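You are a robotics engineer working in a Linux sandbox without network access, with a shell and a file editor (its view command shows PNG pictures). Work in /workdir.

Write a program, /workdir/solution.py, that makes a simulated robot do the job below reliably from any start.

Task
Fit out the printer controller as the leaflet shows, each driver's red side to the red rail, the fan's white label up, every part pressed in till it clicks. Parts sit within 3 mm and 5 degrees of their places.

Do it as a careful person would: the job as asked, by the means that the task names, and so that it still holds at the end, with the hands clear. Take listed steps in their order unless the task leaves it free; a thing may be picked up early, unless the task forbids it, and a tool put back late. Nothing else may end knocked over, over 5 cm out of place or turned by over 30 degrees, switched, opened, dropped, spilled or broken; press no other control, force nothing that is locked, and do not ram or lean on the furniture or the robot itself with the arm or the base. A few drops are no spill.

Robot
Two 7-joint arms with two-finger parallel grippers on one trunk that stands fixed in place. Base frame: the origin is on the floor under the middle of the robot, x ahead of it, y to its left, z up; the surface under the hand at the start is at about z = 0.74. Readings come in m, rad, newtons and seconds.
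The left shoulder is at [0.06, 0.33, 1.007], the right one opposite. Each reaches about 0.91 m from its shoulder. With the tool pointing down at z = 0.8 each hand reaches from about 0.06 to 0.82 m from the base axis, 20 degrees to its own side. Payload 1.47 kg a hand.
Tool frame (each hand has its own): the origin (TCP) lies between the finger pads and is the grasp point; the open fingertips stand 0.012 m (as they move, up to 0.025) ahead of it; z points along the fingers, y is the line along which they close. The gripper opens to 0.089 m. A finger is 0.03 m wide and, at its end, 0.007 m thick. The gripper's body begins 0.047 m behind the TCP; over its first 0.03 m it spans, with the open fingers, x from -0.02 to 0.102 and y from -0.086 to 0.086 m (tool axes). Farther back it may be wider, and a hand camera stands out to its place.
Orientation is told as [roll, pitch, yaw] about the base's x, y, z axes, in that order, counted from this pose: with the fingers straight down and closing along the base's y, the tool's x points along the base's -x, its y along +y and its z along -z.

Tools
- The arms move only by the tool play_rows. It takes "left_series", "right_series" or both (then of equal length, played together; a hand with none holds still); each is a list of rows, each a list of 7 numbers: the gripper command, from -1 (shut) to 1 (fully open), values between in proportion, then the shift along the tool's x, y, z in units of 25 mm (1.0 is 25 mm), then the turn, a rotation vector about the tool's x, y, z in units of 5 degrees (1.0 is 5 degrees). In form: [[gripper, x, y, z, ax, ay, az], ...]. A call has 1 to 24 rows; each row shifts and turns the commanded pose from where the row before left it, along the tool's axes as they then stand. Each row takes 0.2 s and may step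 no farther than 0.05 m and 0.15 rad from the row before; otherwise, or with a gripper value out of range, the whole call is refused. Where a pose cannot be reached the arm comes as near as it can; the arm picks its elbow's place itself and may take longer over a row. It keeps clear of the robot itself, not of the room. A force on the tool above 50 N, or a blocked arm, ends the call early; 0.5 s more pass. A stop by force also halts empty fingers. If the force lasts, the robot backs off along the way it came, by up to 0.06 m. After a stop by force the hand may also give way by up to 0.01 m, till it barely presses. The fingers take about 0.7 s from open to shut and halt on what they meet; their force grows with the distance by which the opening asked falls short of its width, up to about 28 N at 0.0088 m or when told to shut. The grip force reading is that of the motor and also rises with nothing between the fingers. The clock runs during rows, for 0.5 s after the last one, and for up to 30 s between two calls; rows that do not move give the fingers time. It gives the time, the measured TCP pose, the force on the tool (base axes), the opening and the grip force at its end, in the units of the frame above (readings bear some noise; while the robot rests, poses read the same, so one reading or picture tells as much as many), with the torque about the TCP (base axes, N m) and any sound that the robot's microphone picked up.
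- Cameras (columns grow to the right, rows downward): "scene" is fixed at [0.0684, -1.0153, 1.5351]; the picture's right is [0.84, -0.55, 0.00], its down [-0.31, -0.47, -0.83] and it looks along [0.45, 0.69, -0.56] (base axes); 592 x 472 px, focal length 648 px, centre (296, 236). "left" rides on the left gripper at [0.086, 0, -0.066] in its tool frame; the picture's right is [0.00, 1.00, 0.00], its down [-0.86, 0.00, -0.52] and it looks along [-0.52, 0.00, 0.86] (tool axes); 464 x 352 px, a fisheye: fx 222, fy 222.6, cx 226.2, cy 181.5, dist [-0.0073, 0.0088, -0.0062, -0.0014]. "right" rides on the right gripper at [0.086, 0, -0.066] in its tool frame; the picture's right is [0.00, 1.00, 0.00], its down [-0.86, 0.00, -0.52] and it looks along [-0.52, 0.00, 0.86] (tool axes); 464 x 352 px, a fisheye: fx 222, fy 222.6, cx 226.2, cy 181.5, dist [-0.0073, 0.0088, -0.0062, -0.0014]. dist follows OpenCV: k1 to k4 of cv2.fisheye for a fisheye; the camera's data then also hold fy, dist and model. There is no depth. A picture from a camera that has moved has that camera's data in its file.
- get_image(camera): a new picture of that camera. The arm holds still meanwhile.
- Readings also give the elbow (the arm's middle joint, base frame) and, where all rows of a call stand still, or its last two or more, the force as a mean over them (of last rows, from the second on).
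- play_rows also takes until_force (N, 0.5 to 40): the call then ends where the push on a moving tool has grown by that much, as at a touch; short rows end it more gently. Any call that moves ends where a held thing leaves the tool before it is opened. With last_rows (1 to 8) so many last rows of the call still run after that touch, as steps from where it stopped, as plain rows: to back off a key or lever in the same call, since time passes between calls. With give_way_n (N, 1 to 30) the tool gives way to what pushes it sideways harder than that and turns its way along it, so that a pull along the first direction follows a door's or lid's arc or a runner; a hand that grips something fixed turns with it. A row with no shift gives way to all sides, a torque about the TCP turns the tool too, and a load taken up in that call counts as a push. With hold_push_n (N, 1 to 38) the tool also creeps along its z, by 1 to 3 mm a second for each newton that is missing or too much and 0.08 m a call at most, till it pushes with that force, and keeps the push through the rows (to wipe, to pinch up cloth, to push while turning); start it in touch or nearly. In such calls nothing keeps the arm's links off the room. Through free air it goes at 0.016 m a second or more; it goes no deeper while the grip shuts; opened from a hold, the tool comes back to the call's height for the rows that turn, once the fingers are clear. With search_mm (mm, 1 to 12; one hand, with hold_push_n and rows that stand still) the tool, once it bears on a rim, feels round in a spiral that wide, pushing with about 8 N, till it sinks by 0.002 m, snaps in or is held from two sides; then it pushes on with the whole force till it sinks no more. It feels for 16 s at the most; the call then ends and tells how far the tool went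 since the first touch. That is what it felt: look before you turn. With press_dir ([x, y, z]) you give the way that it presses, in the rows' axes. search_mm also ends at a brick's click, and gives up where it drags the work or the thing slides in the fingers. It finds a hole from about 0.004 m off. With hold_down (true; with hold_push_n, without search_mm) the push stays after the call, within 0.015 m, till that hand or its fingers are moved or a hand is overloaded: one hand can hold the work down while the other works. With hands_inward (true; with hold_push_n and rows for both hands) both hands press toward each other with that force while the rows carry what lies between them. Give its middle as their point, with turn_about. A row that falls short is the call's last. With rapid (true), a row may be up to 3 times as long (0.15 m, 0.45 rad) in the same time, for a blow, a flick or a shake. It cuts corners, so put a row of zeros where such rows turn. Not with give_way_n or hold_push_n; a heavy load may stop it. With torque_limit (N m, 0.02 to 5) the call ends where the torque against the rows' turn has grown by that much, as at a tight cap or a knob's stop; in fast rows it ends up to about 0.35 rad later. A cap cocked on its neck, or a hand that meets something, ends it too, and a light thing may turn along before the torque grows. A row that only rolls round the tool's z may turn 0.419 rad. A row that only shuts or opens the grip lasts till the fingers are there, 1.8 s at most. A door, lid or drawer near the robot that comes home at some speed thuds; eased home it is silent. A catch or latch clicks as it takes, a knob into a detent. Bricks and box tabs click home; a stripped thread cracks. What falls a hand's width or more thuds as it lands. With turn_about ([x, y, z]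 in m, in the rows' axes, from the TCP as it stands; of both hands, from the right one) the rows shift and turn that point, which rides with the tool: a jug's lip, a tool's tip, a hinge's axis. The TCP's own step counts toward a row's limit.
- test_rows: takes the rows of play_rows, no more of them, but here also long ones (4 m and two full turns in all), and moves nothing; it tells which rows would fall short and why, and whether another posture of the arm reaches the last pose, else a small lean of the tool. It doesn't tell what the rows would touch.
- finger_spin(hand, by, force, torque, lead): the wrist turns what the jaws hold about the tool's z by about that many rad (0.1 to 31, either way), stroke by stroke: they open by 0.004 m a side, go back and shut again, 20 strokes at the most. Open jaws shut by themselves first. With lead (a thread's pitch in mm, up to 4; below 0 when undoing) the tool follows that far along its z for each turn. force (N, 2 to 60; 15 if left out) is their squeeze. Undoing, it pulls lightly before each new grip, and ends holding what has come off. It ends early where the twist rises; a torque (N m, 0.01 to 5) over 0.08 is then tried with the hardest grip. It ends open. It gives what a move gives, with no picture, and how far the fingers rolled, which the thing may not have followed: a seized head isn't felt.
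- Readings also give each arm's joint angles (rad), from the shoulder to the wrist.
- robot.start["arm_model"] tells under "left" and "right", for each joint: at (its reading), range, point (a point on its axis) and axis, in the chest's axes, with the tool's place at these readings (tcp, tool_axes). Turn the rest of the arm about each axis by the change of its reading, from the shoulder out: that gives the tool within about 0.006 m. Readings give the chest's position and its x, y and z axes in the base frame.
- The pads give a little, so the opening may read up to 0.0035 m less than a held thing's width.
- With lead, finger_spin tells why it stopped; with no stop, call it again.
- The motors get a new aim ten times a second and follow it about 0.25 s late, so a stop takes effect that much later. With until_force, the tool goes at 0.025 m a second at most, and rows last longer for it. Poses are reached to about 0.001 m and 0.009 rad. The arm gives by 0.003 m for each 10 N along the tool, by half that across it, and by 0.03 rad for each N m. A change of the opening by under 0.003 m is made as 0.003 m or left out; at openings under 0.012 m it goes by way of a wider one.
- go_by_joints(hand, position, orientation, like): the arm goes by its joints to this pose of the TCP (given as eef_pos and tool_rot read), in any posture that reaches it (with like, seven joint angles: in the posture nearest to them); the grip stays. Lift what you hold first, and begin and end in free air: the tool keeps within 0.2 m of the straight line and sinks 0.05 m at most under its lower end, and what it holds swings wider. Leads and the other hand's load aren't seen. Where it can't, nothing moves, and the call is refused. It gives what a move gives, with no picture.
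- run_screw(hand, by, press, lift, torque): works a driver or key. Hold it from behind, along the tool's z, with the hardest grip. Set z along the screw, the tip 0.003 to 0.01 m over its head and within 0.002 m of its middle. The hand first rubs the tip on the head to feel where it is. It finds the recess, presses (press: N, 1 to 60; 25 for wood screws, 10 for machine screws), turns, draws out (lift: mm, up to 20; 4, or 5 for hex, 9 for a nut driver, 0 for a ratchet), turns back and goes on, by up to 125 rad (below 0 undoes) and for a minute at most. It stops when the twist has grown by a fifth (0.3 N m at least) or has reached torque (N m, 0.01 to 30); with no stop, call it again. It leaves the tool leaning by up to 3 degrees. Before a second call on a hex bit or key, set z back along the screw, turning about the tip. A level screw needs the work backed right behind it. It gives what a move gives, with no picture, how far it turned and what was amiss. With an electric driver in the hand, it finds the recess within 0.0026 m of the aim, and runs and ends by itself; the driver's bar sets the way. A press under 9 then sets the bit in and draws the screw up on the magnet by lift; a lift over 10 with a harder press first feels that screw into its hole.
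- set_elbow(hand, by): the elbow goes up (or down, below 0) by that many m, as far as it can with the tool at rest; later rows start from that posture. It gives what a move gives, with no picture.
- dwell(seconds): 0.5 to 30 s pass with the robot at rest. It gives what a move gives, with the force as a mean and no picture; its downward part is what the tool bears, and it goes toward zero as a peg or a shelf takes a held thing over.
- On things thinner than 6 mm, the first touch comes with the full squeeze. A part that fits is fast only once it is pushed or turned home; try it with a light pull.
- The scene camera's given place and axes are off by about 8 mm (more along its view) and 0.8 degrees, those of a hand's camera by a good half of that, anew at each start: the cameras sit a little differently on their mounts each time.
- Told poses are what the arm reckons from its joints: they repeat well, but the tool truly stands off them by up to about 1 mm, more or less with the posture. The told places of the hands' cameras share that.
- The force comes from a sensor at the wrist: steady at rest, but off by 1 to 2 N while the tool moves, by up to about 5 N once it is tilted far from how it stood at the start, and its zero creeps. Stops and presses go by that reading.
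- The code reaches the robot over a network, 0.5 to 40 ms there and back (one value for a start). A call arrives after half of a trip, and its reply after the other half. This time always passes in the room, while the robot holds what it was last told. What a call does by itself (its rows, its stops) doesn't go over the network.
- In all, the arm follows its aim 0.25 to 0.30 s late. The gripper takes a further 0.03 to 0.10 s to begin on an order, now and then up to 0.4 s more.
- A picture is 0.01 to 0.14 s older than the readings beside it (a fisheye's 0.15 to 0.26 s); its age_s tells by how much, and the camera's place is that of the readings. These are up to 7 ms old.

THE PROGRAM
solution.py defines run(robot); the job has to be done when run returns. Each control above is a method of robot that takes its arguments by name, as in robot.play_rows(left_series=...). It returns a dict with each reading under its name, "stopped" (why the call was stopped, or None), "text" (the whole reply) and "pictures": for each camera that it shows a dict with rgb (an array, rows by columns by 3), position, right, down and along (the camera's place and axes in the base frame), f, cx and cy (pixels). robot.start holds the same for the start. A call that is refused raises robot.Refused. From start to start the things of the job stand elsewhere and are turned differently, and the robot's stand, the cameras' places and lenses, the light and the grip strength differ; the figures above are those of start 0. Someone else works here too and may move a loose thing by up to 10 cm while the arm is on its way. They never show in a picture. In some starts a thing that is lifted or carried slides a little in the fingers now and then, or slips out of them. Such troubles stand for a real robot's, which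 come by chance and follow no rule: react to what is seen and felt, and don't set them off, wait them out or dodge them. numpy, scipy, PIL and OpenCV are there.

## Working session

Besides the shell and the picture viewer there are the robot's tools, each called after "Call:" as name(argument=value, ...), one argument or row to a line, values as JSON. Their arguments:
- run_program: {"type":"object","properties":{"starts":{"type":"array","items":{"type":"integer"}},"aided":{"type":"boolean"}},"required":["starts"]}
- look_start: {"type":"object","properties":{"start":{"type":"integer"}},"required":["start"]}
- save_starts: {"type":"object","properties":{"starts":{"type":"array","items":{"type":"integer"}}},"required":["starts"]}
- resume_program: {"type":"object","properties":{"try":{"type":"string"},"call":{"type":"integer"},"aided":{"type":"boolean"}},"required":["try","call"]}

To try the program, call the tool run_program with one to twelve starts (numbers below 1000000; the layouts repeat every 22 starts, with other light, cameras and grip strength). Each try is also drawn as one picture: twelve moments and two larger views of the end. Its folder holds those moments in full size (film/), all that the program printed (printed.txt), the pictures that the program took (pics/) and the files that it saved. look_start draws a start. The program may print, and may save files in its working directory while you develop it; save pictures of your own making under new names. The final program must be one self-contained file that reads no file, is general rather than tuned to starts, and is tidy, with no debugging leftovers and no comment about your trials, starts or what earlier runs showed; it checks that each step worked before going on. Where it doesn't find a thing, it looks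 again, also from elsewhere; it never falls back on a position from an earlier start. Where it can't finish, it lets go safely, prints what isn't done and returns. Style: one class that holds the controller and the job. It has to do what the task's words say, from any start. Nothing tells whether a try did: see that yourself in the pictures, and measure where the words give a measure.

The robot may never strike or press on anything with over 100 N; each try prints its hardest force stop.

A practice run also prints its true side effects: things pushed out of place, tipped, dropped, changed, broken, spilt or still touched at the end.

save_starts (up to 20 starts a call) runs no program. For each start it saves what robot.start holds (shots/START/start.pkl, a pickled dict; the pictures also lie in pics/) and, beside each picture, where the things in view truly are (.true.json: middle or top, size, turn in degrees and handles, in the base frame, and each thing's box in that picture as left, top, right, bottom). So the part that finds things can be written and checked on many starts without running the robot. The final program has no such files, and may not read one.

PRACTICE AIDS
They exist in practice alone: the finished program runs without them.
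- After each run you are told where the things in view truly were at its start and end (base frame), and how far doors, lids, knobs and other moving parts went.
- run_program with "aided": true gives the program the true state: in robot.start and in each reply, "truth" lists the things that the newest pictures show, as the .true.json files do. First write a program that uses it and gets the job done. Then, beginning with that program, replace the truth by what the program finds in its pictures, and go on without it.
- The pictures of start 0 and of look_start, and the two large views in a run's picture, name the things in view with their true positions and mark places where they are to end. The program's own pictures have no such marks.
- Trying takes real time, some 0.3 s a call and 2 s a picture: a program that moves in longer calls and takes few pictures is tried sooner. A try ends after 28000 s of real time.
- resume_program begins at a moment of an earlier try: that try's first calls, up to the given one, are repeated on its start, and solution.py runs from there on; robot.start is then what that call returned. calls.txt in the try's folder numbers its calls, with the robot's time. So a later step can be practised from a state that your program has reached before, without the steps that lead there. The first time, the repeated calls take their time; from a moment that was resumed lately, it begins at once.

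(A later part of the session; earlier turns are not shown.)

```bash
cd /workdir; cat src/e_robot.py src/f_seeing.py
```

```text
# ---------------------------------------------------------------- the robot and the job

TABLE = .74
MAP_CORNER, MAP_SIZE = np.array([.1, -.75]), (1050, 1500)
TILE = 3
TILES = np.dstack([*(np.indices(np.floor_divide(MAP_SIZE, TILE)) * TILE * MM + (MAP_CORNER + MM)[:, None, None]),
                   np.full(np.floor_divide(MAP_SIZE, TILE), TABLE + BOARD[2])])
STEEPEST, REACH = 61 * DEG, .69
YAWS, PITCHES = np.arange(0, 360, 15) * DEG, np.arange(-60, 61, 7.5) * DEG
RESTING, FREE = (6, 6, .5, .3, .3, 20), (6, 6, 6, 20, 20, 20)


def cells(points):
    index = np.clip(((points[..., :2] - MAP_CORNER) / MM + .5).astype(int), 0, np.subtract(MAP_SIZE, 1))
    return index[..., 0], index[..., 1]


def clearance(heights, tools, points):
    """For each tool pose, how far the lowest of the points is above the height map."""
    world = points @ tools[:, :3, :3].transpose(0, 2, 1) + tools[:, None, :3, 3]
    return (world[..., 2] - heights[cells(world)]).min(1, initial=1)


def gaps(heights, places, points):
    """Like clearance, for one set of points moved to each of the places; without a map, above a height of 0."""
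    if heights is None:
        return places[:, 2] + points[:, 2].min()
    rows, columns = cells(places)
    index = (rows * MAP_SIZE[1] + columns)[:, None] + np.rint(points[:, :2] / MM).astype(int) @ [MAP_SIZE[1], 1]
    return places[:, 2] + (np.float32(points[:, 2]) - heights.take(index, mode='clip')).min(1)


def widened(heights, margin):
    return cv2.dilate(heights, np.ones((2 * margin + 1,) * 2, np.uint8))


def narrowed(mask, margin):
    return cv2.erode(mask, np.ones((2 * margin + 1,) * 2, np.uint8))


def stamped(ground, things):
    """A height map with the things' solids put on it."""
    heights = np.zeros_like(ground)
    solids = [corners for thing in things for corners in put(thing.pose, thing.kind.model.corners)]
    for corners in sorted(solids, key=lambda corners: corners[:, 2].max()):
        cv2.fillConvexPoly(heights, cv2.convexHull(np.int32(np.transpose(cells(corners)[::-1]))), corners[:, 2].max())
    return np.maximum(heights, ground)


class Fitter:
    def __init__(self, robot):
        self.robot, self.reading = robot, robot.start
        self.arms = {hand: arm_model(robot.start, hand) for hand in SIDE}
        self.lenses = {hand: lens_model(robot.start['pictures'][hand]) for hand in SIDE}
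        self.mounts, self.opening, self.parked = {}, {}, set()
        for hand in SIDE:
            picture = robot.start['pictures'][hand]
            camera = pose(np.transpose([picture[key] for key in ('right', 'down', 'along')]), picture['position'])
            self.mounts[hand] = inv(self.tool(hand)) @ camera
            self.opening[hand] = self.width(hand)
        self.gains, self.likelihood = dict.fromkeys(SIDE, 1.), colour_table()
        self.ground = np.full(MAP_SIZE, TABLE + .07, np.float32)
        self.board = self.table = self.held = None
        self.clicked = False
        self.things, self.load, self.efforts = [], np.zeros((0, 3)), {}

    # ------------------------------------------------------------ moving

    def tool(self, hand):
        turn = Rotation.from_euler('xyz', self.reading[hand + '_tool_rot']).as_matrix()
        return pose(turn @ DOWN, self.reading[hand + '_eef_pos'])

    def joints(self, hand):
        return np.array(self.reading[hand + '_joint angles'])

    def width(self, hand):
        return self.reading[hand + '_width'] / MM

    def call(self, control, **arguments):
        self.reading = getattr(self.robot, control)(**arguments)
        self.clicked |= 'snap' in str(self.reading.get('heard'))
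        return not self.reading['stopped']

    def play(self, hand, steps, **options):
        """Plays twists of the tool as rows; false if the call was stopped."""
        grip = np.clip(self.opening[hand] / 44.5 - 1, -1, 1)
        rows = np.c_[np.full(len(steps), grip), steps / np.repeat([.025, 5 * DEG], 3)].tolist()
        return all(self.call('play_rows', **{hand + '_series': rows[i:i + 24]}, **options) for i in range(0, len(rows), 24))

    def grip(self, hand, opening):
        self.opening[hand] = opening
        self.play(hand, np.zeros((3, 6)))

    def line(self, hand, target, pace=.03, settle=2, **options):
        """Moves the tool straight to target; false if it was stopped on the way."""
        start = self.tool(hand)
        way = untwist(inv(start) @ target)
        count = int(max(norm(way[:3]) / pace, norm(way[3:]) / .12)) + 1
        poses = between(start, target, np.linspace(0, 1, count + 1))
        return self.play(hand, np.r_[untwist(inv(poses[:-1]) @ poses[1:]), np.zeros((settle, 6))], **options)

    def swing(self, hand, target, joints):
        angles = Rotation.from_matrix(target[:3, :3] @ DOWN).as_euler('xyz')
        try:
            return self.call('go_by_joints', hand=hand, position=target[:3, 3].tolist(), orientation=angles.tolist(),
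                             like=joints.tolist())
        except self.robot.Refused as refusal:
            self.note('refused', refusal)
            return False

    def arrived(self, hand, target, within=2 * MM):
        return norm(untwist(inv(self.tool(hand)) @ target) * [1, 1, 1, .08, .08, .08]) < within

    def travel(self, hand, target, detour=False):
        """Brings the tool to a pose in free air by joints, rising first as far as the way requires."""
        arm, heights = self.arms[hand], self.airspace()
        opening = round(self.width(hand))
        points = np.r_[(*hand_outline(opening, opening), self.load)]
        ends, share = np.array([self.tool(hand), target]), np.linspace(0, 1, 21)
        lowest = (ends[:, 2, :3] @ points.T).min(1) + ends[:, 2, 3]
        self.parked.discard(hand)
        routes = [] if detour else [(TABLE + level, 0) for level in (0, .05, .07, .09, .12, .15)]
        for level, fold in routes + [(TABLE + level, .4) for level in (.12, .15, .2)]:
            first, last = raised(ends, np.maximum(level - lowest, 0))
            start = postures(arm, first[None], self.joints(hand))[0][0] if level > lowest[0] else self.joints(hand)
            (goal,), (cost,) = postures(arm, last[None])
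            path = start + np.outer(share, goal - start) + np.outer(1 - abs(2 * share - 1), [0, -fold, 0, 0, 0, 0, 0])
            tools = forward(arm, path)[0]
            margin = .006 + .025 * min(1, abs(goal - start).max()) * np.sin(np.pi * share)
            if np.isfinite(cost) and (clearance(heights, tools, points) > margin).all():
                break
        else:
            return False
        if level > lowest[0] and not self.line(hand, first, settle=0):
            return False
        stray = norm(tools[:, :3, 3] - between(first, last, share)[:, :3, 3]).max()
        split = fold or stray > .12 or tools[:, 2, 3].min() < min(first[2, 3], last[2, 3]) - .035
        if not all(self.swing(hand, *leg) for leg in [(tools[10], path[10])] * bool(split) + [(last, goal)]):
            return not (detour or self.reading['stopped']) and self.travel(hand, target, True)
        return self.line(hand, target) and self.arrived(hand, target, 3 * MM)

    def park(self, hand):
        if hand not in self.parked:
            side = SIDE[hand]
            self.travel(hand, pose(rot(side * 130 * DEG * Z) @ DOWN, [.33, .56 * side, 1.06]))
            self.parked.add(hand)

    def take_up(self, hand):
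        """Clears the way for one hand by parking the other."""
        self.park('left' if hand == 'right' else 'right')

    # ------------------------------------------------------------ taking pictures

    def snap(self, hand):
        picture = self.robot.get_image(camera=hand)['pictures'][hand]
        return Record(hand=hand, lens=self.lenses[hand], image=picture['rgb'] * np.float32(self.gains[hand] / 255),
                      tool=self.tool(hand), fingers=finger_model(self.width(hand)))

    def camera(self, view):
        return view.tool @ self.mounts[view.hand]

    def overview(self, shift=0.):
        """Pictures of the whole work top from above."""
        views = []
        for hand, side in SIDE.items():
            self.take_up(hand)
            for x, y, opening in ((.5, .28, 55), (.73, .28, 70), (.73, .09, 25), (.5, .09, 89)):
                above = pose(rot(np.pi * Z) @ rot(18 * DEG * Y) @ DOWN, [x - .06, side * y - .05, TABLE + .21])
                if self.travel(hand, shifted(above, shift * (Y - X))):
                    self.grip(hand, opening)
                    views.append(self.snap(hand))
        return views

    def look(self, point, distance, earlier=(), hands=SIDE):
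        """A close picture of a point, from another side than the earlier views; None if there is no way to it."""
        heights, airspace, options = widened(self.heights(), 3), self.airspace(), []
        angles = grid(np.arange(0, 360, 20), (-15, 0, 15, 30, 45), (-20, 0, 20)) * DEG
        turns = rot(angles[:, :1] * Z) @ rot(angles[:, 1:2] * Y) @ rot(angles[:, 2:] * X) @ DOWN
        for hand, far in itertools.product(hands, (0, .03, .07)):
            mount, opening = self.mounts[hand], round(self.width(hand))
            tools = pose(turns, point - turns @ put(mount, np.multiply([0, -.12, .993], distance + far)))
            sight = (tools @ mount)[:, :3, 3] - point
            sight /= norm(sight)[:, None]
            line = point + sight[:, None] * np.linspace(.035, .1, 10)[:, None]
            free = (line[..., 2] > heights[cells(line)]).all(1)
            free &= clearance(airspace, tools, np.vstack(hand_outline(opening, opening))) > .007
            if not free.any():
                continue
            joints, cost = postures(self.arms[hand], tools[free])
            cost += .12 * norm(joints - self.joints(hand)) + 15 * far + .3 * (hand in self.parked)
            cost += 3 * (np.arccos(sight[free, 2]) - 25 * DEG) ** 2
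            for view in earlier:
                other = self.camera(view)[:3, 3] - point
                cost += 3 * np.maximum(0, 45 * DEG - np.arccos(np.clip(sight[free] @ other / norm(other), -1, 1)))
            options += [(cost[i], hand, tools[free][i]) for i in np.argsort(cost)[:2] if np.isfinite(cost[i])]
        for _, hand, tool in sorted(options, key=lambda option: option[0])[:5]:
            self.take_up(hand)
            if self.travel(hand, tool):
                return self.snap(hand)
        return None

    def calibrate(self, hand, views):
        """Finds the camera's true place from the fingers in its pictures, and its colour cast from the table."""
        lens, start = self.lenses[hand], inv(self.mounts[hand])
        shifts, contrast = grid(*[np.arange(-12, 13, 2) * MM] * 3), 0
        for view in views:
            near = render(lens, [(view.fingers, start)], np.r_[0, 0, lens.size])[1]
            rim = np.where(cv2.erode(near, np.ones((9, 9))) > 0, 0, cv2.dilate(near, np.ones((9, 9))))
            v, u = np.nonzero(rim[:np.nonzero(near)[0].min() + 50])
            v, u = v[::7], u[::7]
            pixels = project(lens, lens.rays[1][:, v, u].T / rim[v, u, None] + shifts[:, None])
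            pixels = np.clip(pixels + .5, 0, lens.size - 1).astype(int)
            sign = near[v, u] > 0
            contrast -= np.log(view.image.mean(2) + .1)[pixels[..., 1], pixels[..., 0]] @ (sign - sign.mean())
        start = shifted(start, shifts[contrast.argmax()])
        sights = [(view, np.eye(4), view.fingers, []) for view in views]
        self.mounts[hand] = inv(align(sights, start, start, (5, 5, 5, .26, .26, .26), (3, 2, 2, 1.5, 1, 1, .7, .7, .7)))
        colours = np.vstack([blur(view.image, 2)[40:200:2, 90:370:2].reshape(-1, 3) for view in views])
        colours = colours[(colours.min(1) > .55 * colours.max(1)) & (colours.min(1) > .15)]
        greenest = colours[np.argsort(colours[:, 0] / colours[:, 1])[:int(.4 * len(colours))]]
        self.gains[hand] = np.float32(PALETTE['table'] / np.median(greenest, 0))
        for view in views:
            view.image *= self.gains[hand]

    # ------------------------------------------------------------ finding things

    def items(self, view, things):
        """The fingers and the things, as the view's camera has them."""
        to_camera = inv(self.camera(view))
        return [(view.fingers, inv(self.mounts[view.hand]))] + [(t.kind.model, to_camera @ t.pose) for t in things]

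    def evidence(self, view, known, point=None):
        """For each material and pixel, how much likelier it is than what is known to be there."""
        lens, camera, items = view.lens, self.camera(view), self.items(view, known)
        codes = colour_codes(view.image)
        likelihood = self.likelihood[:, codes]
        faces, near = render(lens, items, np.r_[0, 0, lens.size])
        expected = np.concatenate([[MATERIAL['table']]] + [shape.materials for shape, _ in items])[faces]
        usual = likelihood[[MATERIAL['table'], MATERIAL['wood']]].max(0)
        usual = np.maximum(usual, 0)
        for material in np.unique(expected):
            usual = np.where(widened(np.uint8(expected == material), 2), np.maximum(usual, likelihood[material]), usual)
        size = int(.011 * lens.focal[0] / (camera[2, 3] - TABLE))
        yellow, orange = likelihood[[MATERIAL['yellow'], MATERIAL['orange']]]
        cloth = narrowed(np.uint8(blur(np.float32(yellow > np.maximum(usual, orange)), 1.5) > .5), size)
        usual = np.where(widened(cloth, size + 3), np.maximum(usual, yellow), usual)
        hidden = (faces > 0) & (faces <= len(view.fingers.planes))
        if point is not None:
            hidden |= near * (norm(point - camera[:3, 3]) - .02) > 1
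        rays = lens.rays[1]
        clear = (widened(np.uint8(hidden), 1) == 0) & (rays[2] > .53) & (rays[1] < .4)
        clear[[0, -1]] = clear[:, [0, -1]] = False
        evidence = np.array([np.int8(np.clip(layer - usual, -2, 3) * UNIT) * clear for layer in likelihood])
        return Record(lens=lens, to_camera=inv(camera), clear=clear, codes=codes, evidence=evidence)

    @staticmethod
    def seen_at(sight, points):
        """The pixels of points on the work top, and how well each is seen there."""
        local = put(sight.to_camera, points)
        pixels = np.clip(project(sight.lens, local) + .5, 0, sight.lens.size - 1).astype(int)
        steep = np.maximum(-local @ sight.to_camera[:3, 2] / norm(local), 0)
        v, u = pixels[..., 1], pixels[..., 0]
        return v, u, sight.clear[v, u] * (steep > .45) * steep ** 2 / norm(local) ** 2

    def mosaic(self, sights, layers):
        """The layers of several pictures, laid over the tiles of the work top."""
        total, weights = 0, 1e-6
        for sight, layer in zip(sights, layers):
            v, u, weight = self.seen_at(sight, TILES)
            total, weights = total + weight * layer[v, u], weights + weight
        return np.float32(total / weights)

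    def on_board(self, points, margin=0.):
        return (abs(put(inv(self.board), points)[..., :2]) < BOARD[:2] / 2 + margin).all(-1)

    def find_board(self, sights):
        wooden = np.tanh(self.likelihood[MATERIAL['wood']] - self.likelihood[MATERIAL['table']])
        wood = blur(self.mosaic(sights, [wooden[sight.codes] for sight in sights]), 1)
        best, reach = np.array([.65, 0, -np.pi / 2]), np.array([.3, .4, np.pi / 2])
        along = np.linspace(-.95, .95, 30)[:, None]
        edge = np.vstack([s * k + along * k[::-1] for k in np.eye(2) for s in (-1, 1)])
        outward = np.where(abs(edge) == 1, edge, 0)
        for count, depth in ((31, .025), (13, .012), (11, .006), (11, .003), (9, .003)):
            options = best + reach * grid(*[np.linspace(-1, 1, count)] * 3)
            contrast = 0
            for sign, piece in itertools.product((-1, 1), np.split(np.arange(len(edge)), 12)):
                points = (edge * BOARD[:2] / 2 + sign * depth * outward)[piece] @ [1, 1j] * np.exp(1j * options[:, 2:])
                i, j = ((np.stack([points.real, points.imag], -1) + options[:, None, :2] - TILES[0, 0, :2]) / (TILE * MM)).T
                contrast -= sign * cv2.remap(wood, np.float32(j), np.float32(i), cv2.INTER_LINEAR).sum(0)
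            best, reach = options[contrast.argmax()], reach * 4 / count
        self.board = pose(rot(best[2] * Z), [*best[:2], TABLE + BOARD[2]])
        self.things = [self.thing(name, self.board @ pose(position=[x * MM, y * MM, 0]))
                       for name, places in HOLDERS.items() for x, y in places]

    def map_ground(self, sights):
        """Heights of the table and the board, and of whatever else is large: low beside the board, a slope behind it."""
        free = self.on_board(TILES, .01) | (stamped(np.zeros(MAP_SIZE, np.float32), self.things)[cells(TILES)] > 0)
        table = self.likelihood[MATERIAL['table']] > self.likelihood[[MATERIAL['wood'], MATERIAL['white']]].max(0, initial=1)
        for sight in sights:
            v, u, weight = self.seen_at(sight, TILES)
            free |= (blur(np.float32(table[sight.codes]), 1)[v, u] > .8) & (weight > 0)
        large = widened(narrowed(np.uint8(~free), 6), 6) > 0
        depth = put(inv(self.board), TILES)[..., 1]
        behind = large & (depth > BOARD[1] / 2)
        heights = np.where(behind, np.minimum(.01 + 2.1 * TILE * MM * np.cumsum(behind, 0), .28), .06 * large * (depth > -.2))
        self.table = ~large
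        self.ground = np.float32(TABLE + np.kron(heights, np.ones((TILE, TILE))))
        outline = put(self.board, np.array([[1, 1, 0], [1, -1, 0], [-1, -1, 0], [-1, 1, 0]]) * BOARD / 2)
        cv2.fillConvexPoly(self.ground, np.transpose(cells(outline)[::-1]), TABLE + BOARD[2])

    @staticmethod
    def thing(name, T, **facts):
        return Record(**{'name': name, 'kind': KINDS[name], 'pose': T, 'views': [], 'sureness': 1., 'odd': False,
                         'inspected': False, 'seat': None, 'failures': [], 'moves': 0, **facts})

    def named(self, name):
        return [t for t in self.things if t.name == name]

    def others(self, *things):
        return [t for t in self.things if all(t is not other for other in things)]

    def middle(self, thing):
        return put(thing.pose, thing.kind.model.middle)

    def heights(self, skip=None):
        return stamped(self.ground, self.others(skip, self.held))

    def airspace(self):
        """The heights to keep above on the way, with room for things that haven't been seen."""
        return np.maximum(widened(self.heights(), 10), TABLE + (.04 if self.named('lid') else .06))

    def place(self, thing, T):
        """Records a thing's pose, and that of all that is seated in it."""
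        thing.pose = T
        for part in self.things:
            if part.seat and part.seat.base == thing.name:
                self.place(part, T @ part.seat.pose)

    def refine(self, thing, views, spread, axes=np.eye(3), **options):
        middle = self.middle(thing)
        near = [t for t in self.others(thing) if norm(self.middle(t) - middle) < .03 + norm(t.kind.model.size + thing.kind.model.size) / 2]
        sights = [(view, inv(self.camera(view)), thing.kind.model, self.items(view, near)) for view in views]
        return align(sights, thing.pose, pose(axes, middle), spread, **options)

    def candidates(self, name, point, sights, radius, tumbled, guess):
        """The best place within radius of a point for each turn of a thing: at rest, as guessed, or also tumbled anyhow."""
        kind, steps = KINDS[name], np.linspace(-radius, radius, 13)
        places = np.r_[point[:2], TABLE] + grid(steps, steps, [0, BOARD[2]])
        places = places[np.where(places[:, 2] > TABLE, self.on_board(places, .005), ~self.on_board(places, -.005))]
        floor = np.median(self.heights()[cells(places)])
        if floor > places[:, 2].max() + .003:
            places = np.r_[places, places * [1, 1, 0] + floor * Z]
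        spot, nudges, options = places.mean(0), grid(*[np.linspace(-.003, .003, 7)] * 2, [0]), []
        for up in kind.rests:
            yaws = np.arange(0, 360 / kind.turns ** abs(up[2]), 5 if kind.large else 12) * DEG
            options += [(T, places - spot, False) for T in resting(kind.model, rot(np.outer(yaws, Z)) @ aligning(up, Z), spot)]
        if tumbled and not kind.large:
            offsets = grid(steps[2:-2], steps[2:-2], np.arange(places[:, 2].min(), places[:, 2].max() + .01, .003) - spot[2])
            turns = Rotation.random(1600 // kind.turns, random_state=0).as_matrix()
            options += [(T, offsets, True) for T in resting(kind.model, turns, spot)]
        for holder in self.named(kind.holder):
            if norm(holder.pose[:2, 3] - point[:2]) < radius + .01:
                headlong = resting(kind.model, holder.pose[:3, :3] @ DOWN, holder.pose[:3, 3] + .008 * Z)
                options += [(raised(holder.pose, kind.perch), nudges, False), (headlong, nudges, False)]
        if guess and guess.name == name:
            options.append((guess.pose, nudges, guess.odd))
        for T, offsets, odd in options:
            scores = match(sights, kind.model, T, offsets)[0]
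            yield self.thing(name, shifted(T, offsets[scores.argmax()]), score=scores.max(), odd=odd)

    def identify(self, names, point, views, radius, closely=False, guess=None):
        """The thing of one of these names that the views show near a point, or None."""
        sights = [self.evidence(view, self.things, point) for view in views]
        weights = np.array([self.seen_at(sight, point)[2] for sight in sights])
        best = [i for i in np.argsort(-weights)[:3] if weights[i] > 0]
        if not best:
            return None
        views, sights = [views[i] for i in best], [sights[i] for i in best]
        for reach, tumbled in ((2.5 * radius, False), (radius, True)) if closely else ((radius, False),):
            found = [t for name in names for t in self.candidates(name, point, sights, reach, tumbled, guess)]
            found.sort(key=lambda t: -t.score)
            point = self.middle(found[0])
        finalists = []
        for t in found:
            rivals = [other for other in finalists if other.odd == t.odd]
            if t.score > .5 * found[0].score and len(rivals) < 5 and not any(self.alike(t, other, 25 * DEG) for other in rivals):
                finalists.append(t)
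        around = point + grid(*[(-1, 1)] * 3) * (.012 + norm(found[0].kind.model.size) / 3)
        areas = [window(view.lens, put(inv(self.camera(view)), around), 2) for view in views]
        for t in finalists:
            t.pose = self.refine(t, views, FREE if t.odd or t.kind.large else RESTING)
            (t.score,), area = match(sights, t.kind.model, t.pose, np.zeros((1, 3)), 3000)
            t.sureness, t.views = t.score / area, views
            misfits = [misfit(view, self.items(view, self.things + [t]), area) for view, area in zip(views, areas)]
            t.merit = t.score * (.9 if t.odd else 1) - .25 * np.mean(misfits)
        self.note('finalists', finalists)
        finalists = sorted((t for t in finalists if t.sureness > .3), key=lambda t: -t.merit)
        at_rest = [t for t in finalists if not t.odd and self.alike(t, finalists[0], 12 * DEG, .003)]
        return next(iter(at_rest + finalists), None)

    def alike(self, a, b, angle, distance=1.):
        symmetric = turned(np.arange(a.kind.turns) * 2 * np.pi / a.kind.turns)
        return (a.name == b.name and norm(self.middle(a) - self.middle(b)) < distance
                and norm(rotvec(inv(b.pose) @ a.pose @ symmetric)).min() < angle)

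    def inspect(self, thing):
        """Takes close pictures of a thing from two sides and notes what they show; forgets it if it isn't there."""
        point, large, views = self.middle(thing), thing.kind.large, []
        for _ in range(2):
            view = self.look(point, .21 if large else .135, views)
            views += [view] if view else []
        self.things = self.others(thing)
        found = self.identify(same_colour(thing.name), point, views, .02 if large else .009, True, thing)
        if found:
            self.things.append(thing)
            self.update(thing, found)
        self.note('inspect', thing, found)
        return found is not None

    def update(self, thing, found):
        thing.name, thing.kind, thing.odd, thing.inspected = found.name, found.kind, found.odd, True
        thing.views, thing.sureness, thing.score = found.views, found.sureness, found.score
        self.place(thing, found.pose)

    def shown(self, thing, view, nudges):
        """The nudge at which a view shows a thing best, how sure that is, and the area (mm2) of it in view."""
        sight = self.evidence(view, self.others(thing), self.middle(thing))
        scores, area = match([sight], thing.kind.model, thing.pose, nudges, 1000)
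        return nudges[scores.argmax()], scores.max() / area, area

    def track(self, thing, view):
        """Brings a thing's pose up to date with a new view; false if it isn't where it was."""
        nudge, sureness, area = self.shown(thing, view, grid(*[np.linspace(-.004, .004, 9)] * 2, [0]))
        before = thing.pose
        if area > .15 * thing.kind.model.size[:2].prod() / MM ** 2:
            if thing.name not in HOLDERS and sureness < min(.4 * thing.sureness, .5):
                self.note('track lost', thing, sureness, area)
                return False
            if norm(nudge) > .002 or thing.kind.large:
                thing.pose, thing.views = shifted(thing.pose, nudge * (norm(nudge) > .002)), []
            thing.views = thing.views[-2:] + [view]
            if len(thing.views) > 1:
                thing.pose = self.refine(thing, thing.views, FREE if thing.odd else RESTING)
            self.place(thing, self.refine(thing, [view], (4, 4, 2, 1, 1, 4) if thing.kind.large else (3, 3, .2, .2, .2, 10)))
        self.note('track', thing, before, sureness, area)
        return True

    def search(self, name, views, closely=False):
        """Adds to the known things those of this kind's colour that are missing and that the views show."""
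        kind, names = KINDS[name], same_colour(name)
        count = sum(max(1, len(KINDS[other].sockets)) - len(self.named(other)) for other in names)
        if count <= 0:
            return
        size = kind.model.size[:2].min()
        sights = [self.evidence(view, self.things) for view in views]
        likeliest = self.likelihood[kind.colour] > self.likelihood.max(0) - 1
        layers = [np.maximum(sight.evidence[kind.colour], 0) * likeliest[sight.codes] / UNIT for sight in sights]
        heat = blur(self.mosaic(sights, layers), max(size, .02) / 3 / (TILE * MM))
        heat *= (put(inv(self.board), TILES)[..., 1] < BOARD[1] / 2 + .04) & self.on_board(TILES, .35 if closely else .2)
        if not kind.large:
            heat *= narrowed(np.uint8(self.table), 2)
        for holder in self.named(kind.holder):
            heat[norm(TILES - holder.pose[:3, 3]) < .003] += .3 * (name == 'wifi module')
        found = []
        for _ in range(count + 2):
            point = TILES.reshape(-1, 3)[heat.argmax()]
            if heat.max() < (.04 if closely else .15) or closely and len(found) == count:
                break
            heat[norm(TILES - point) < max(.018, .8 * size)] = 0
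            if closely:
                thing = self.thing(name, resting(kind.model, np.eye(3), point - .005 * Z), odd=True)
            else:
                thing = self.identify(names, point, views, max(.012, .3 * size))
            if thing and (not closely or self.inspect(thing)):
                found.append(thing)
                self.things = self.others(thing) + [thing]
        self.things = self.others(*sorted(found, key=lambda t: -t.score)[count:])

    def restock(self, views, names, passes=(False, True)):
        for closely, name in itertools.product(passes, names):
            self.search(name, views, closely)

    def survey(self):
        """Calibrates the cameras and finds the board, the free table and the parts."""
        views = self.overview()
        for hand in SIDE:
            self.calibrate(hand, [view for view in views if view.hand == hand])
        sights = [self.evidence(view, []) for view in views]
        self.find_board(sights)
        self.search('case', views)
        self.search('lid', views)
        self.map_ground(sights)
        self.restock(views, ['case'] + PARTS)
        self.note('survey')

    def find(self, name):
        """A loose thing of this name, freshly inspected. Searches the top anew if none is where it was."""
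        for shift in (0, .04, -.04, None):
            while loose := [t for t in self.named(name) if t.kind.large or not t.seat]:
                thing = min(loose, key=lambda t: (len(t.failures) // 3, not t.moves, not t.inspected, -self.elbow_room(t)))
                if thing.inspected:
                    return thing
                self.inspect(thing)
            if shift is not None:
                self.things = [t for t in self.things if t.inspected or t.name not in same_colour(name)]
                self.restock(self.overview(shift), [name])
        return None

    def distance(self, thing, other):
        return norm(put(other.pose, other.kind.hull) - self.middle(thing)).min()

    def elbow_room(self, thing):
        return min(self.distance(thing, other) for other in self.others(thing))

    def note(self, *words):
        pass
```

```bash
cd /workdir; cat src/g_planning.py src/h_handling.py
```

```text
    # ------------------------------------------------------------ planning

    def groups(self, kind):
        if kind.groups is None:
            kind.groups = grasp_groups(kind.model)
        return kind.groups

    def obstacles(self, skip=None):
        heights = self.heights(skip)
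        return Record(tight=widened(heights, 1), roomy=widened(heights, 4), coarse=widened(heights, 10))

    def room(self, kind, T, obstacles, most_lean):
        """For a thing at a pose, what each grasp of each group costs for its nearness to the obstacles."""
        costs = {}
        for number, group in enumerate(self.groups(kind)):
            turn = T[:3, :3] @ group.turn
            if lean(turn) > most_lean or abs(turn[2, 1]) > .5:
                continue
            places, (fingers, body) = put(T, group.places), (points @ turn.T for points in hand_outline(group.width, group.opening))
            fingers, body = fingers[np.argsort(fingers[:, 2])[:280]], body[np.argsort(body[:, 2])[:300]]
            free = np.arange(len(places))
            for count in (8, 60):
                free = free[gaps(obstacles.tight, places[free], fingers[:count]) > 0]
            gap, wide_gap = (gaps(heights, places[free], fingers) for heights in (obstacles.tight, obstacles.roomy))
            body_gap = gaps(obstacles.coarse, places[free], body)
            cost = np.full(len(places), np.inf)
            cost[free] = np.where((gap > 0) & (body_gap > .004), .8 * (wide_gap < 0), np.inf)
            cost[free] += .3 * np.exp(-abs(gap) / .0015) + 1.5 * np.exp(-abs(body_gap) / .005)
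            if np.isfinite(cost.min()):
                costs[number] = cost + .3 * (lean(turn) / STEEPEST) ** 4 + 4 * turn[2, 1] ** 2
        return costs

    def effort(self, tools):
        """For each hand and tool pose, how awkward it is to be there and a little above."""
        both = np.r_[tools, raised(tools, .06)]
        return np.array([postures(self.arms[hand], both)[1].reshape(2, -1).max(0) for hand in SIDE])

    def berth(self, kind, T, obstacles, most_lean=STEEPEST, **facts):
        """A pose in which a thing may be taken or left, with the costs of the grasps there."""
        room, groups = self.room(kind, T, obstacles, most_lean), self.groups(kind)
        tools = [T @ pose(groups[k].turn, groups[k].places[(cost + groups[k].cost).argmin()]) for k, cost in room.items()]
        effort = dict(zip(room, self.effort(np.array(tools)).T[..., None])) if room else {}
        return Record(**{'poses': T[None], 'room': room, 'effort': effort, 'value': np.full(1, np.inf), 'lands': None,
                         'toll': 0, 'base': None, **facts})

    def spots(self, kind, obstacles):
        """A free place on the table for each hand to set things down at."""
        clear = np.uint8(self.table & (obstacles.tight[cells(TILES)] < TABLE + MM))
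        margin = cv2.distanceTransform(clear, cv2.DIST_L2, 5)[::5, ::5] * TILE * MM - norm(kind.model.size[:2]) / 2
        places = TILES[::5, ::5] - BOARD[2] * Z
        merit = 3 * np.minimum(margin, .07) - 9 * (margin < .02)
        return [places.reshape(-1, 3)[(merit - norm(places - [.4, .24 * side, TABLE])).argmax()] for side in SIDE.values()]

    def spot_efforts(self, spot, obstacles):
        """The effort of each hand at a spot, by the tool's yaw and pitch."""
        angles = grid(YAWS, PITCHES)
        tools = pose(rot(angles[:, :1] * Z) @ rot(angles[:, 1:] * Y) @ DOWN, spot)
        fingers, body = hand_outline(18, 30)
        tools = shifted(tools, -tools[:, :3, 2] * tip_reach(18) * MM + np.outer(.003 + .015 * abs(np.sin(angles[:, 1])), Z))
        if tuple(spot) not in self.efforts:
            self.efforts[tuple(spot)] = self.effort(tools)
        blocked = clearance(widened(obstacles.coarse - (obstacles.coarse < TABLE + MM), 8), tools, body) < .004
        return np.where(blocked, np.inf, self.efforts[tuple(spot)]).reshape(2, len(YAWS), len(PITCHES))

    def table_berths(self, kind, obstacles):
        """The thing's resting poses on the free spots, and the leaning poses from which it falls upright."""
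        if kind.stances is None:
            stances = [(aligning(up, Z), 0) for up in kind.rests]
            stances += [(rot(s * angle * DEG * axis), angle / 40) for angle in range(6, (kind.slack or 0) + 1, 6)
                        for axis in (X, Y) for s in (-1, 1)]
            flat = Record(tight=None, roomy=None, coarse=None)
            kind.stances = [(turn, toll, self.room(kind, resting(kind.model, turn, np.zeros(3)), flat, STEEPEST))
                            for turn, toll in stances]
        spots, berths = self.spots(kind, obstacles), []
        tables = np.array([self.spot_efforts(spot, obstacles) for spot in spots])
        for turn, toll, room in kind.stances:
            effort = {}
            for number in room:
                yaw, pitch, _ = Rotation.from_matrix(turn @ kind.groups[number].turn @ DOWN).as_euler('ZYX')
                column = tables[..., abs(PITCHES - pitch).argmin()]
                effort[number] = np.hstack(np.roll(column, -round(yaw / YAWS[1]), 2))
            poses = np.vstack([resting(kind.model, rot(np.outer(YAWS, Z)) @ turn, spot) for spot in spots])
            berths.append(Record(poses=poses, room=room, effort=effort, value=np.full(len(poses), np.inf), toll=toll,
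                                 lands=berths[0] if toll else None, base=None))
        return berths

    def holder_berths(self, thing, obstacles):
        berths = []
        for holder in self.things:
            taken = any(t is not thing and t is not holder and norm(self.middle(t) - self.middle(holder)) < .018 for t in self.things)
            if holder.name == thing.kind.holder and not taken:
                for T in holder.pose @ turned([0, np.pi]):
                    home = self.berth(thing.kind, raised(T, thing.kind.perch), obstacles, base=holder, toll=.3)
                    berths += [home, self.berth(thing.kind, raised(T, thing.kind.perch + .002), obstacles, base=holder, toll=.5, lands=home)]
        return berths

    def seat_berths(self, kind, seat, obstacles):
        berths, (base,) = [], self.named(seat.base)
        for T in base.pose @ seat.pose @ turned(np.arange(kind.turns) * 2 * np.pi / kind.turns):
            berth = self.berth(kind, T, obstacles, tilt(T) + DEG, base=base, value=np.zeros(1))
            for number, cost in berth.room.items():
                group = kind.groups[number]
                cost += 200 * norm(group.places[:, :2]) + (5 if kind.holder else .3) * abs(group.turn[0, 1])
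            berths.append(berth)
        return berths

    def moves(self, kind, source, targets):
        """The cost from each pose of the source, for each target and group of grasps and for both hands."""
        for target in targets:
            value = (target.lands or target).value + target.toll + 1
            if np.isfinite(value.min()):
                for number in source.room.keys() & target.room.keys():
                    costs = source.room[number] + target.room[number] + kind.groups[number].cost
                    arrival = target.effort[number] + value
                    yield costs.min() + source.effort[number] + arrival.min(1, keepdims=True), target, number, costs, arrival

    def plan(self, thing, seat, earlier=None):
        """The first move of the cheapest chain that brings a thing to its seat, or without one to a free spot."""
        kind, obstacles = thing.kind, self.obstacles(thing)
        stops = self.table_berths(kind, obstacles)
        if seat:
            stops += self.holder_berths(thing, obstacles)
            seats = self.seat_berths(kind, seat, obstacles)
            for _, stop in itertools.product(range(3), stops):
                if stop.lands is None:
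                    for total, *_ in self.moves(kind, stop, seats + stops):
                        stop.value = np.minimum(stop.value, total.min(0))
            stops = [stop for stop in stops + seats if not (thing.odd and stop.base)]
        else:
            for stop in stops:
                stop.value[:] = 0
        options = []
        for total, target, number, costs, arrival in self.moves(kind, self.berth(kind, thing.pose, obstacles), stops):
            turn = thing.pose[:3, :3] @ kind.groups[number].turn
            for index, hand in enumerate(SIDE):
                cost = total[index, 0] + .2 * (hand in self.parked)
                cost += sum(hand == h and np.trace(turn @ failed.T) > 2.9 for h, failed in thing.failures)
                cost -= .5 * (earlier is not None and hand == earlier.hand and np.trace(turn @ earlier.turn.T) > 2.97)
                options.append((cost, hand, target, kind.groups[number], costs.argmin(), arrival[index].argmin(), turn))
        for cost, hand, target, group, place, which, turn in sorted(options, key=lambda option: option[0])[:40]:
            grasp, end = pose(group.turn, group.places[place]), target.poses[which]
            tools = np.array([thing.pose, end]) @ grasp
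            fingers, body = hand_outline(group.width, group.opening)
            if (np.isfinite(cost + self.effort(tools)[list(SIDE).index(hand)].sum())
                    and clearance(obstacles.coarse, tools, body).min() > .003):
                wide = clearance(obstacles.tight, tools, hand_outline(group.width, group.opening + 6)[0]) > -.0001
                return Record(hand=hand, grasp=grasp, turn=turn, width=group.width, openings=group.opening + 5 * wide, cost=cost,
                              gap=clearance(obstacles.tight, tools[:1], fingers)[0], end=end, base=target.base,
                              within=None if target.base is None else inv(target.base.pose) @ end,
                              lands=(target.lands or target).poses[which], seat=seat if target.base and target.base.kind.large else None)
        return None

    # ------------------------------------------------------------ handling

    def hover(self, hand, target, least=.025):
        """Travels to a pose right above target, clear of everything."""
        opening = round(self.width(hand))
        lack = .008 - clearance(widened(self.heights(), 10), target[None], np.r_[(*hand_outline(opening, opening), self.load)])[0]
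        return self.travel(hand, raised(target, max(least, lack)))

    def lower(self, hand, target, beyond=0., force=4):
        """Feels its way straight down to target and a little beyond; returns how far above target it ended."""
        height = self.tool(hand)[2, 3] - target[2, 3]
        if self.line(hand, raised(target, height)) and self.line(hand, raised(target, .011), .005, until_force=5):
            self.line(hand, raised(target, -beyond), .002, until_force=force)
        self.note('lower', hand, target)
        return self.tool(hand)[2, 3] - target[2, 3]

    def rise(self, hand, height):
        """Goes up by the joints, which also ends what push is left."""
        target = raised(self.tool(hand), height)
        return self.swing(hand, target, self.joints(hand)) or self.line(hand, target)

    def holds(self, hand, width):
        return self.width(hand) > max(width - 2.5, 1)

    def release(self, hand, opening):
        self.grip(hand, opening)
        self.held, self.load = None, np.zeros((0, 3))
        self.rise(hand, .015)
        self.line(hand, raised(self.tool(hand), .025))

    def approach(self, thing, seat):
        """Plans a move and hovers over its grasp, until a picture from there bears the plan out."""
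        earlier = None
        for _ in range(5):
            move = self.plan(thing, seat, earlier)
            self.note('plan', thing, move)
            if move is None:
                return None
            hand, target = move.hand, thing.pose @ move.grasp
            if earlier and hand == earlier.hand and np.trace(move.turn @ earlier.turn.T) > 2.97:
                return move
            self.take_up(hand)
            self.grip(hand, move.openings[0])
            if not self.hover(hand, target):
                thing.failures.append((hand, move.turn))
                earlier = None
                continue
            view, earlier = self.snap(hand), move
            if not self.track(thing, view):
                thing.inspected = False
                return None
            near = [t for t in self.others(thing) if not t.seat and self.distance(thing, t) < (.1 if t.name == 'lid' else .04)]
            for other in near:
                if not self.track(other, view):
                    earlier = None
                    if not self.inspect(other) and other.kind.large:
                        self.find(other.name)
        return None

    def take(self, thing, move):
        """Grips and lifts the thing; false, with the hand clear again, if it isn't held as planned."""
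        hand, target = move.hand, thing.pose @ move.grasp
        self.grip(hand, move.openings[0])
        if self.lower(hand, target, .0015 * (move.gap < .0012), 3) < .002 + .002 * thing.odd:
            self.grip(hand, 0)
            self.note('gripped', hand, move)
            if abs(self.width(hand) - move.width) < 1.5 or thing.odd and self.holds(hand, 0):
                error = untwist(inv(target) @ self.tool(hand))
                move.grasp, move.width = move.grasp @ twist(error * [1, 0, 1, 0, 1, 0]), self.width(hand)
                self.held, self.load = thing, put(inv(move.grasp), thing.kind.hull)
                self.line(hand, raised(self.tool(hand), .03), .01)
                if self.holds(hand, move.width):
                    return True
        thing.failures.append((hand, move.turn))
        self.release(hand, move.openings[0])
        return False

    def slide(self, thing, move, view):
        """How the held thing has moved between the pads: across, down and round the line of closing."""
        axes = aligning(view.tool[:3, 2], -Z) @ view.tool[:3, :3]
        thing.pose = expected = view.tool @ inv(move.grasp)
        nudge = self.shown(thing, view, grid([0], [0], np.linspace(-.009, .005, 15)))[0]
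        thing.pose = shifted(expected, nudge * (norm(nudge) > .0015))
        thing.pose = self.refine(thing, [view], (1, .3, 3, .3, 5, .3), axes)
        frame = pose(axes, put(expected, thing.kind.model.middle))
        return untwist(inv(frame) @ thing.pose @ inv(expected) @ frame)[[0, 2, 4]]

    def set_down(self, thing, move, end, lands, beyond):
        """Lowers the held thing to a pose, lets go and looks how it came to rest."""
        hand = move.hand
        left = self.lower(hand, end @ move.grasp, beyond, 3)
        self.release(hand, move.openings[1])
        thing.pose, thing.views, thing.inspected, thing.odd, thing.failures = lands, [], False, False, []
        thing.moves += 1
        if left < .006 and lean(self.tool(hand)) < 45 * DEG:
            self.things = self.others(thing)
            found = self.identify([thing.name], self.middle(thing), [self.snap(hand)], .008)
            self.things.append(thing)
            if found and self.alike(found, thing, 20 * DEG) and found.sureness > .8:
                self.update(thing, found)
            self.note('set down', thing, found, lands)

    def set_aside(self, thing, move):
        """Puts the held thing down as it is, to be taken anew; if it has slipped out, looks for it below the hand."""
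        hand, index = move.hand, list(SIDE).index(move.hand)
        if self.holds(hand, move.width):
            self.rise(hand, .03)
            spot = self.spots(thing.kind, self.obstacles())[index]
            ends = resting(thing.kind.model, rot(np.outer(YAWS, Z)) @ (self.tool(hand) @ inv(move.grasp))[:3, :3], spot)
            for end in [*ends[np.argsort(self.effort(ends @ move.grasp)[index])[:3]], move.start]:
                if self.holds(hand, move.width) and self.hover(hand, end @ move.grasp):
                    return self.set_down(thing, move, end, end, .008)
        self.note('dropped', thing)
        self.release(hand, move.openings[0])
        self.things = self.others(thing)
        self.restock([self.look(self.tool(hand)[:3, 3] * [1, 1, 0] + TABLE * Z, .24) or self.snap(hand)], [thing.name], [True])

    def press(self, hand):
        """Presses down harder and harder, giving way to the sides, till a click is heard."""
        for force in (10, 18, 27, 33, 38):
            if not self.clicked:
                self.play(hand, np.zeros((6, 6)), hold_push_n=force, give_way_n=1.5)
                self.note('press', hand, force)
        return self.clicked

    def deliver(self, thing, move):
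        """Carries the held thing to where the move ends; false if it is still held, or lost."""
        hand, base = move.hand, move.base
        for _ in range(2):
            if not self.hover(hand, (base.pose @ move.within if base else move.end) @ move.grasp) or not self.holds(hand, move.width):
                return False
            if base is None:
                self.set_down(thing, move, move.end, move.lands, .003)
                return True
            view = self.snap(hand)
            slide = self.slide(thing, move, view)
            self.note('slide', thing, slide)
            if not self.track(base, view):
                base.inspected = False
                return False
            if abs(slide / [.0015, .0045, 6 * DEG]).max() > 1:
                return False
            if abs(slide / [.0015, .0015, 2.5 * DEG]).max() > 1:
                move.grasp = inv(thing.pose) @ view.tool
            end = base.pose @ move.within
            if not move.seat:
                self.set_down(thing, move, end, end @ inv(move.end) @ move.lands, 0)
                return True
            self.clicked = False
            if self.lower(hand, end @ move.grasp, .002, 5) < .0105 and self.press(hand):
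                self.release(hand, move.openings[1])
                self.confirm(thing, move, self.snap(hand))
                return True
            self.rise(hand, .02)
        return False

    def confirm(self, thing, move, view):
        """Records a thing that has clicked as seated, if it is seen in its place."""
        thing.pose, thing.views, thing.odd = move.base.pose @ move.within, [], False
        self.track(move.base, view)
        thing.pose = move.base.pose @ move.within
        wanted = self.thing(thing.name, thing.pose)
        thing.pose = self.refine(thing, [view], (3, 3, 1.5, 4, 4, 4))
        seen = self.shown(thing, view, np.zeros((1, 3)))[1] > .3
        self.note('confirm', thing, wanted, self.shown(thing, view, np.zeros((1, 3)))[1])
        if not (seen and self.alike(thing, wanted, 5 * DEG, .003)):
            thing.pose = wanted.pose
            if not (self.inspect(thing) and self.alike(thing, wanted, 8 * DEG, .004)):
                return
        thing.pose, thing.seat = wanted.pose, Record(base=move.seat.base, pose=move.within)

    def transfer(self, thing, seat):
        """Makes one move with a thing, toward its seat or else out of the way; false if no move was found."""
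        move = self.approach(thing, seat)
        if move is None:
            return not thing.inspected
        move.start = thing.pose
        if not self.take(thing, move):
            thing.inspected = False
        elif not self.deliver(thing, move):
            self.set_aside(thing, move)
        return True

    # ------------------------------------------------------------ the case

    def support(self, poses):
        """For poses of the case, the height of the top that would bear it under every socket; NaN if it would rock."""
        sockets = np.array([(x, y, 0, 1 / MM) for name in PARTS for x, y in KINDS[name].sockets]) * MM
        rim = np.c_[KINDS['case'].hull, np.ones(len(KINDS['case'].hull))]
        on = self.on_board(np.einsum('nab,mb->nma', poses[:, :3], sockets), -.01).all(1)
        off = ~self.on_board(np.einsum('nab,mb->nma', poses[:, :3], rim), .004).any(1)
        return np.where(on, TABLE + BOARD[2], np.where(off, TABLE, np.nan))

    def stretch(self, poses, name, socket):
        """For poses of the case, how far an arm must reach to serve a socket, and the holder that goes with it."""
        points, reaches = poses[:, :2, :2] @ np.multiply(socket, MM) + poses[:, :2, 3], []
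        for arm in self.arms.values():
            holder = min((norm(t.pose[:2, 3] - arm.points[0, :2]) for t in self.named(KINDS[name].holder)), default=0)
            reaches.append(np.maximum(norm(points - arm.points[0, :2]), holder))
        return np.min(reaches, 0)

    def settle_case(self, jobs):
        """Slides the case, if need be, to where it lies firmly and the next of the (name, socket) jobs is within reach."""
        for _ in range(10):
            case = self.find('case')
            if case is None:
                return False
            if np.isfinite(self.support(case.pose[None])[0]) and self.stretch(case.pose[None], *jobs[0])[0] < REACH:
                return True
            level = levelled(case.pose)
            shifts = grid(*[np.arange(-.2, .201, .008)] * 2, [0])
            ends = shifted(level, shifts)
            tops = np.array([self.support(shifted(ends, .008 * s * X)) for s in (-1, 1)]).T
            cost = np.where(tops[:, 0] == tops[:, 1], norm(shifts), np.inf) + 3 * np.maximum(.43 - ends[:, 0, 3], 0)
            for number, job in enumerate(jobs):
                cost += np.maximum(self.stretch(ends, *job) - REACH + .015, 0) * (.5 if number else 30)
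            hull = put(level, case.kind.hull)
            cost += np.where(self.table[tuple(np.floor_divide(cells(hull[::7] + shifts[:, None]), TILE))].all(1), 0, np.inf)
            blocking = []
            for t in self.others(case):
                if not t.seat:
                    way = put(t.pose, t.kind.hull)[:, None, None] - np.linspace(.1, 1, 10)[:, None, None] * shifts[np.isfinite(cost)]
                    hit = np.zeros(len(shifts), bool)
                    hit[np.isfinite(cost)] = (abs(put(inv(level), way)[..., :2]) < case.kind.model.size[:2] / 2 + .003).all(-1).any((0, 1))
                    cost[hit] += .12 if t.name in PARTS else np.inf
                    blocking.append((t, hit))
            best = cost.argmin()
            if not np.isfinite(cost[best]):
                return False
            blockers = [t for t, hit in blocking if hit[best]]
            self.note('case', shifts[best], blockers)
            if not blockers:
                self.drag(case, raised(ends[best], tops[best, 0] - case.kind.hull[:, 2].min() - ends[best, 2, 3]))
            elif blockers[0].inspected or self.inspect(blockers[0]):
                self.transfer(blockers[0], None)
        return False

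    def drag(self, case, end):
        """Takes the case by a wall and slides it to a pose."""
        shift = (end - case.pose)[:3, 3]
        via = shifted(end, -shift * [1, 1, 0]) if end[2, 3] > TABLE + .016 else shifted(case.pose, shift * [1, 1, 0])
        path = np.vstack([between(a, b, np.linspace(0, 1, 6)) for a, b in ((case.pose, via), (via, end))])
        walls = [(x, s * 53.1, 0) for x in range(-56, 57, 8) for s in (-1, 1)] + [(s * 83.1, y, 90) for y in range(-24, 25, 8) for s in (-1, 1)]
        grasps = np.array([pose(rot((turn + flip) * DEG * Z) @ DOWN, np.array([x, y, 2.5 + tip_reach(2)]) * MM)
                           for x, y, turn in walls for flip in (0, 180)])
        fingers, body = hand_outline(10, 13)
        level = levelled(case.pose)
        inside = [self.thing(t.name, level @ inv(case.pose) @ t.pose) for t in self.things if t is case or t.seat]
        heights = widened(stamped(np.zeros_like(self.ground), inside), 1)
        around = widened(stamped(self.ground, [t for t in self.others(case) if not t.seat]), 4)
        free = clearance(heights, level @ grasps, np.r_[fingers[abs(fingers[:, 1]) > .0055], body]) > 0
        free &= np.min([clearance(around, T @ grasps, np.r_[fingers, body]) for T in path], 0) > 0
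        case.inspected, grasps = False, grasps[free]
        if not free.any():
            return
        arms = (case.pose @ grasps)[:, :3, 3] - case.pose[:3, 3]
        cost = np.maximum(self.effort(case.pose @ grasps), self.effort(end @ grasps))
        cost += 10 * abs(np.cross(arms, shift)[:, 2]) / norm(shift) + 6 * arms[:, 0] + 2 * norm(arms)
        for index, number in np.transpose(np.unravel_index(np.argsort(cost, None)[:3], cost.shape)):
            hand, grasp = list(SIDE)[index], grasps[number]
            self.take_up(hand)
            self.grip(hand, 13)
            if self.hover(hand, case.pose @ grasp):
                if self.track(case, self.snap(hand)) and self.lower(hand, case.pose @ grasp) < .003:
                    self.grip(hand, 0)
                    for T in (via, end):
                        if self.holds(hand, 0):
                            self.line(hand, T @ grasp, .004, until_force=25)
                            self.note('drag', hand, T @ grasp)
                    self.place(case, self.tool(hand) @ inv(grasp))
                self.release(hand, 13)
                return

    # ------------------------------------------------------------ the job

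    def fit(self, name, socket, jobs):
        """Brings one part of this name into a socket; true once it has clicked and is seen in its place."""
        base, height = ('lid', LID_TOP) if name == 'fan' else ('case', CASE_RIM if name == 'lid' else .5)
        seat = Record(base=base, pose=pose(position=np.array([*socket, height]) * MM))
        for _ in range(20):
            thing = (self.find(base) if name == 'fan' else self.settle_case(jobs)) and self.find(name)
            if not thing:
                return False
            if not self.transfer(thing, seat):
                self.make_room(thing)
            if thing.seat:
                return True
        return False

    def make_room(self, thing):
        """For a thing that no move was found for: has it inspected anew, and moves its nearest neighbour away."""
        thing.failures += [(None, np.eye(3))] * 3
        thing.inspected = False
        loose = [t for t in self.others(thing) if t.name in PARTS and not t.seat and self.distance(thing, t) < .04]
        for nearest in sorted(loose, key=lambda t: self.distance(thing, t)):
            if self.inspect(nearest) and self.transfer(nearest, None):
                return

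    def run(self):
        self.survey()
        jobs = [(name, socket) for name in PARTS for socket in KINDS[name].sockets]
        while jobs and self.fit(*jobs[0], jobs):
            self.note('fitted', *jobs[0])
            jobs.pop(0)
        for hand in SIDE:
            self.park(hand)
        print('Not fitted: ' + ', '.join(name for name, _ in jobs) if jobs else 'All parts are fitted.')


def run(robot):
    Fitter(robot).run()
```

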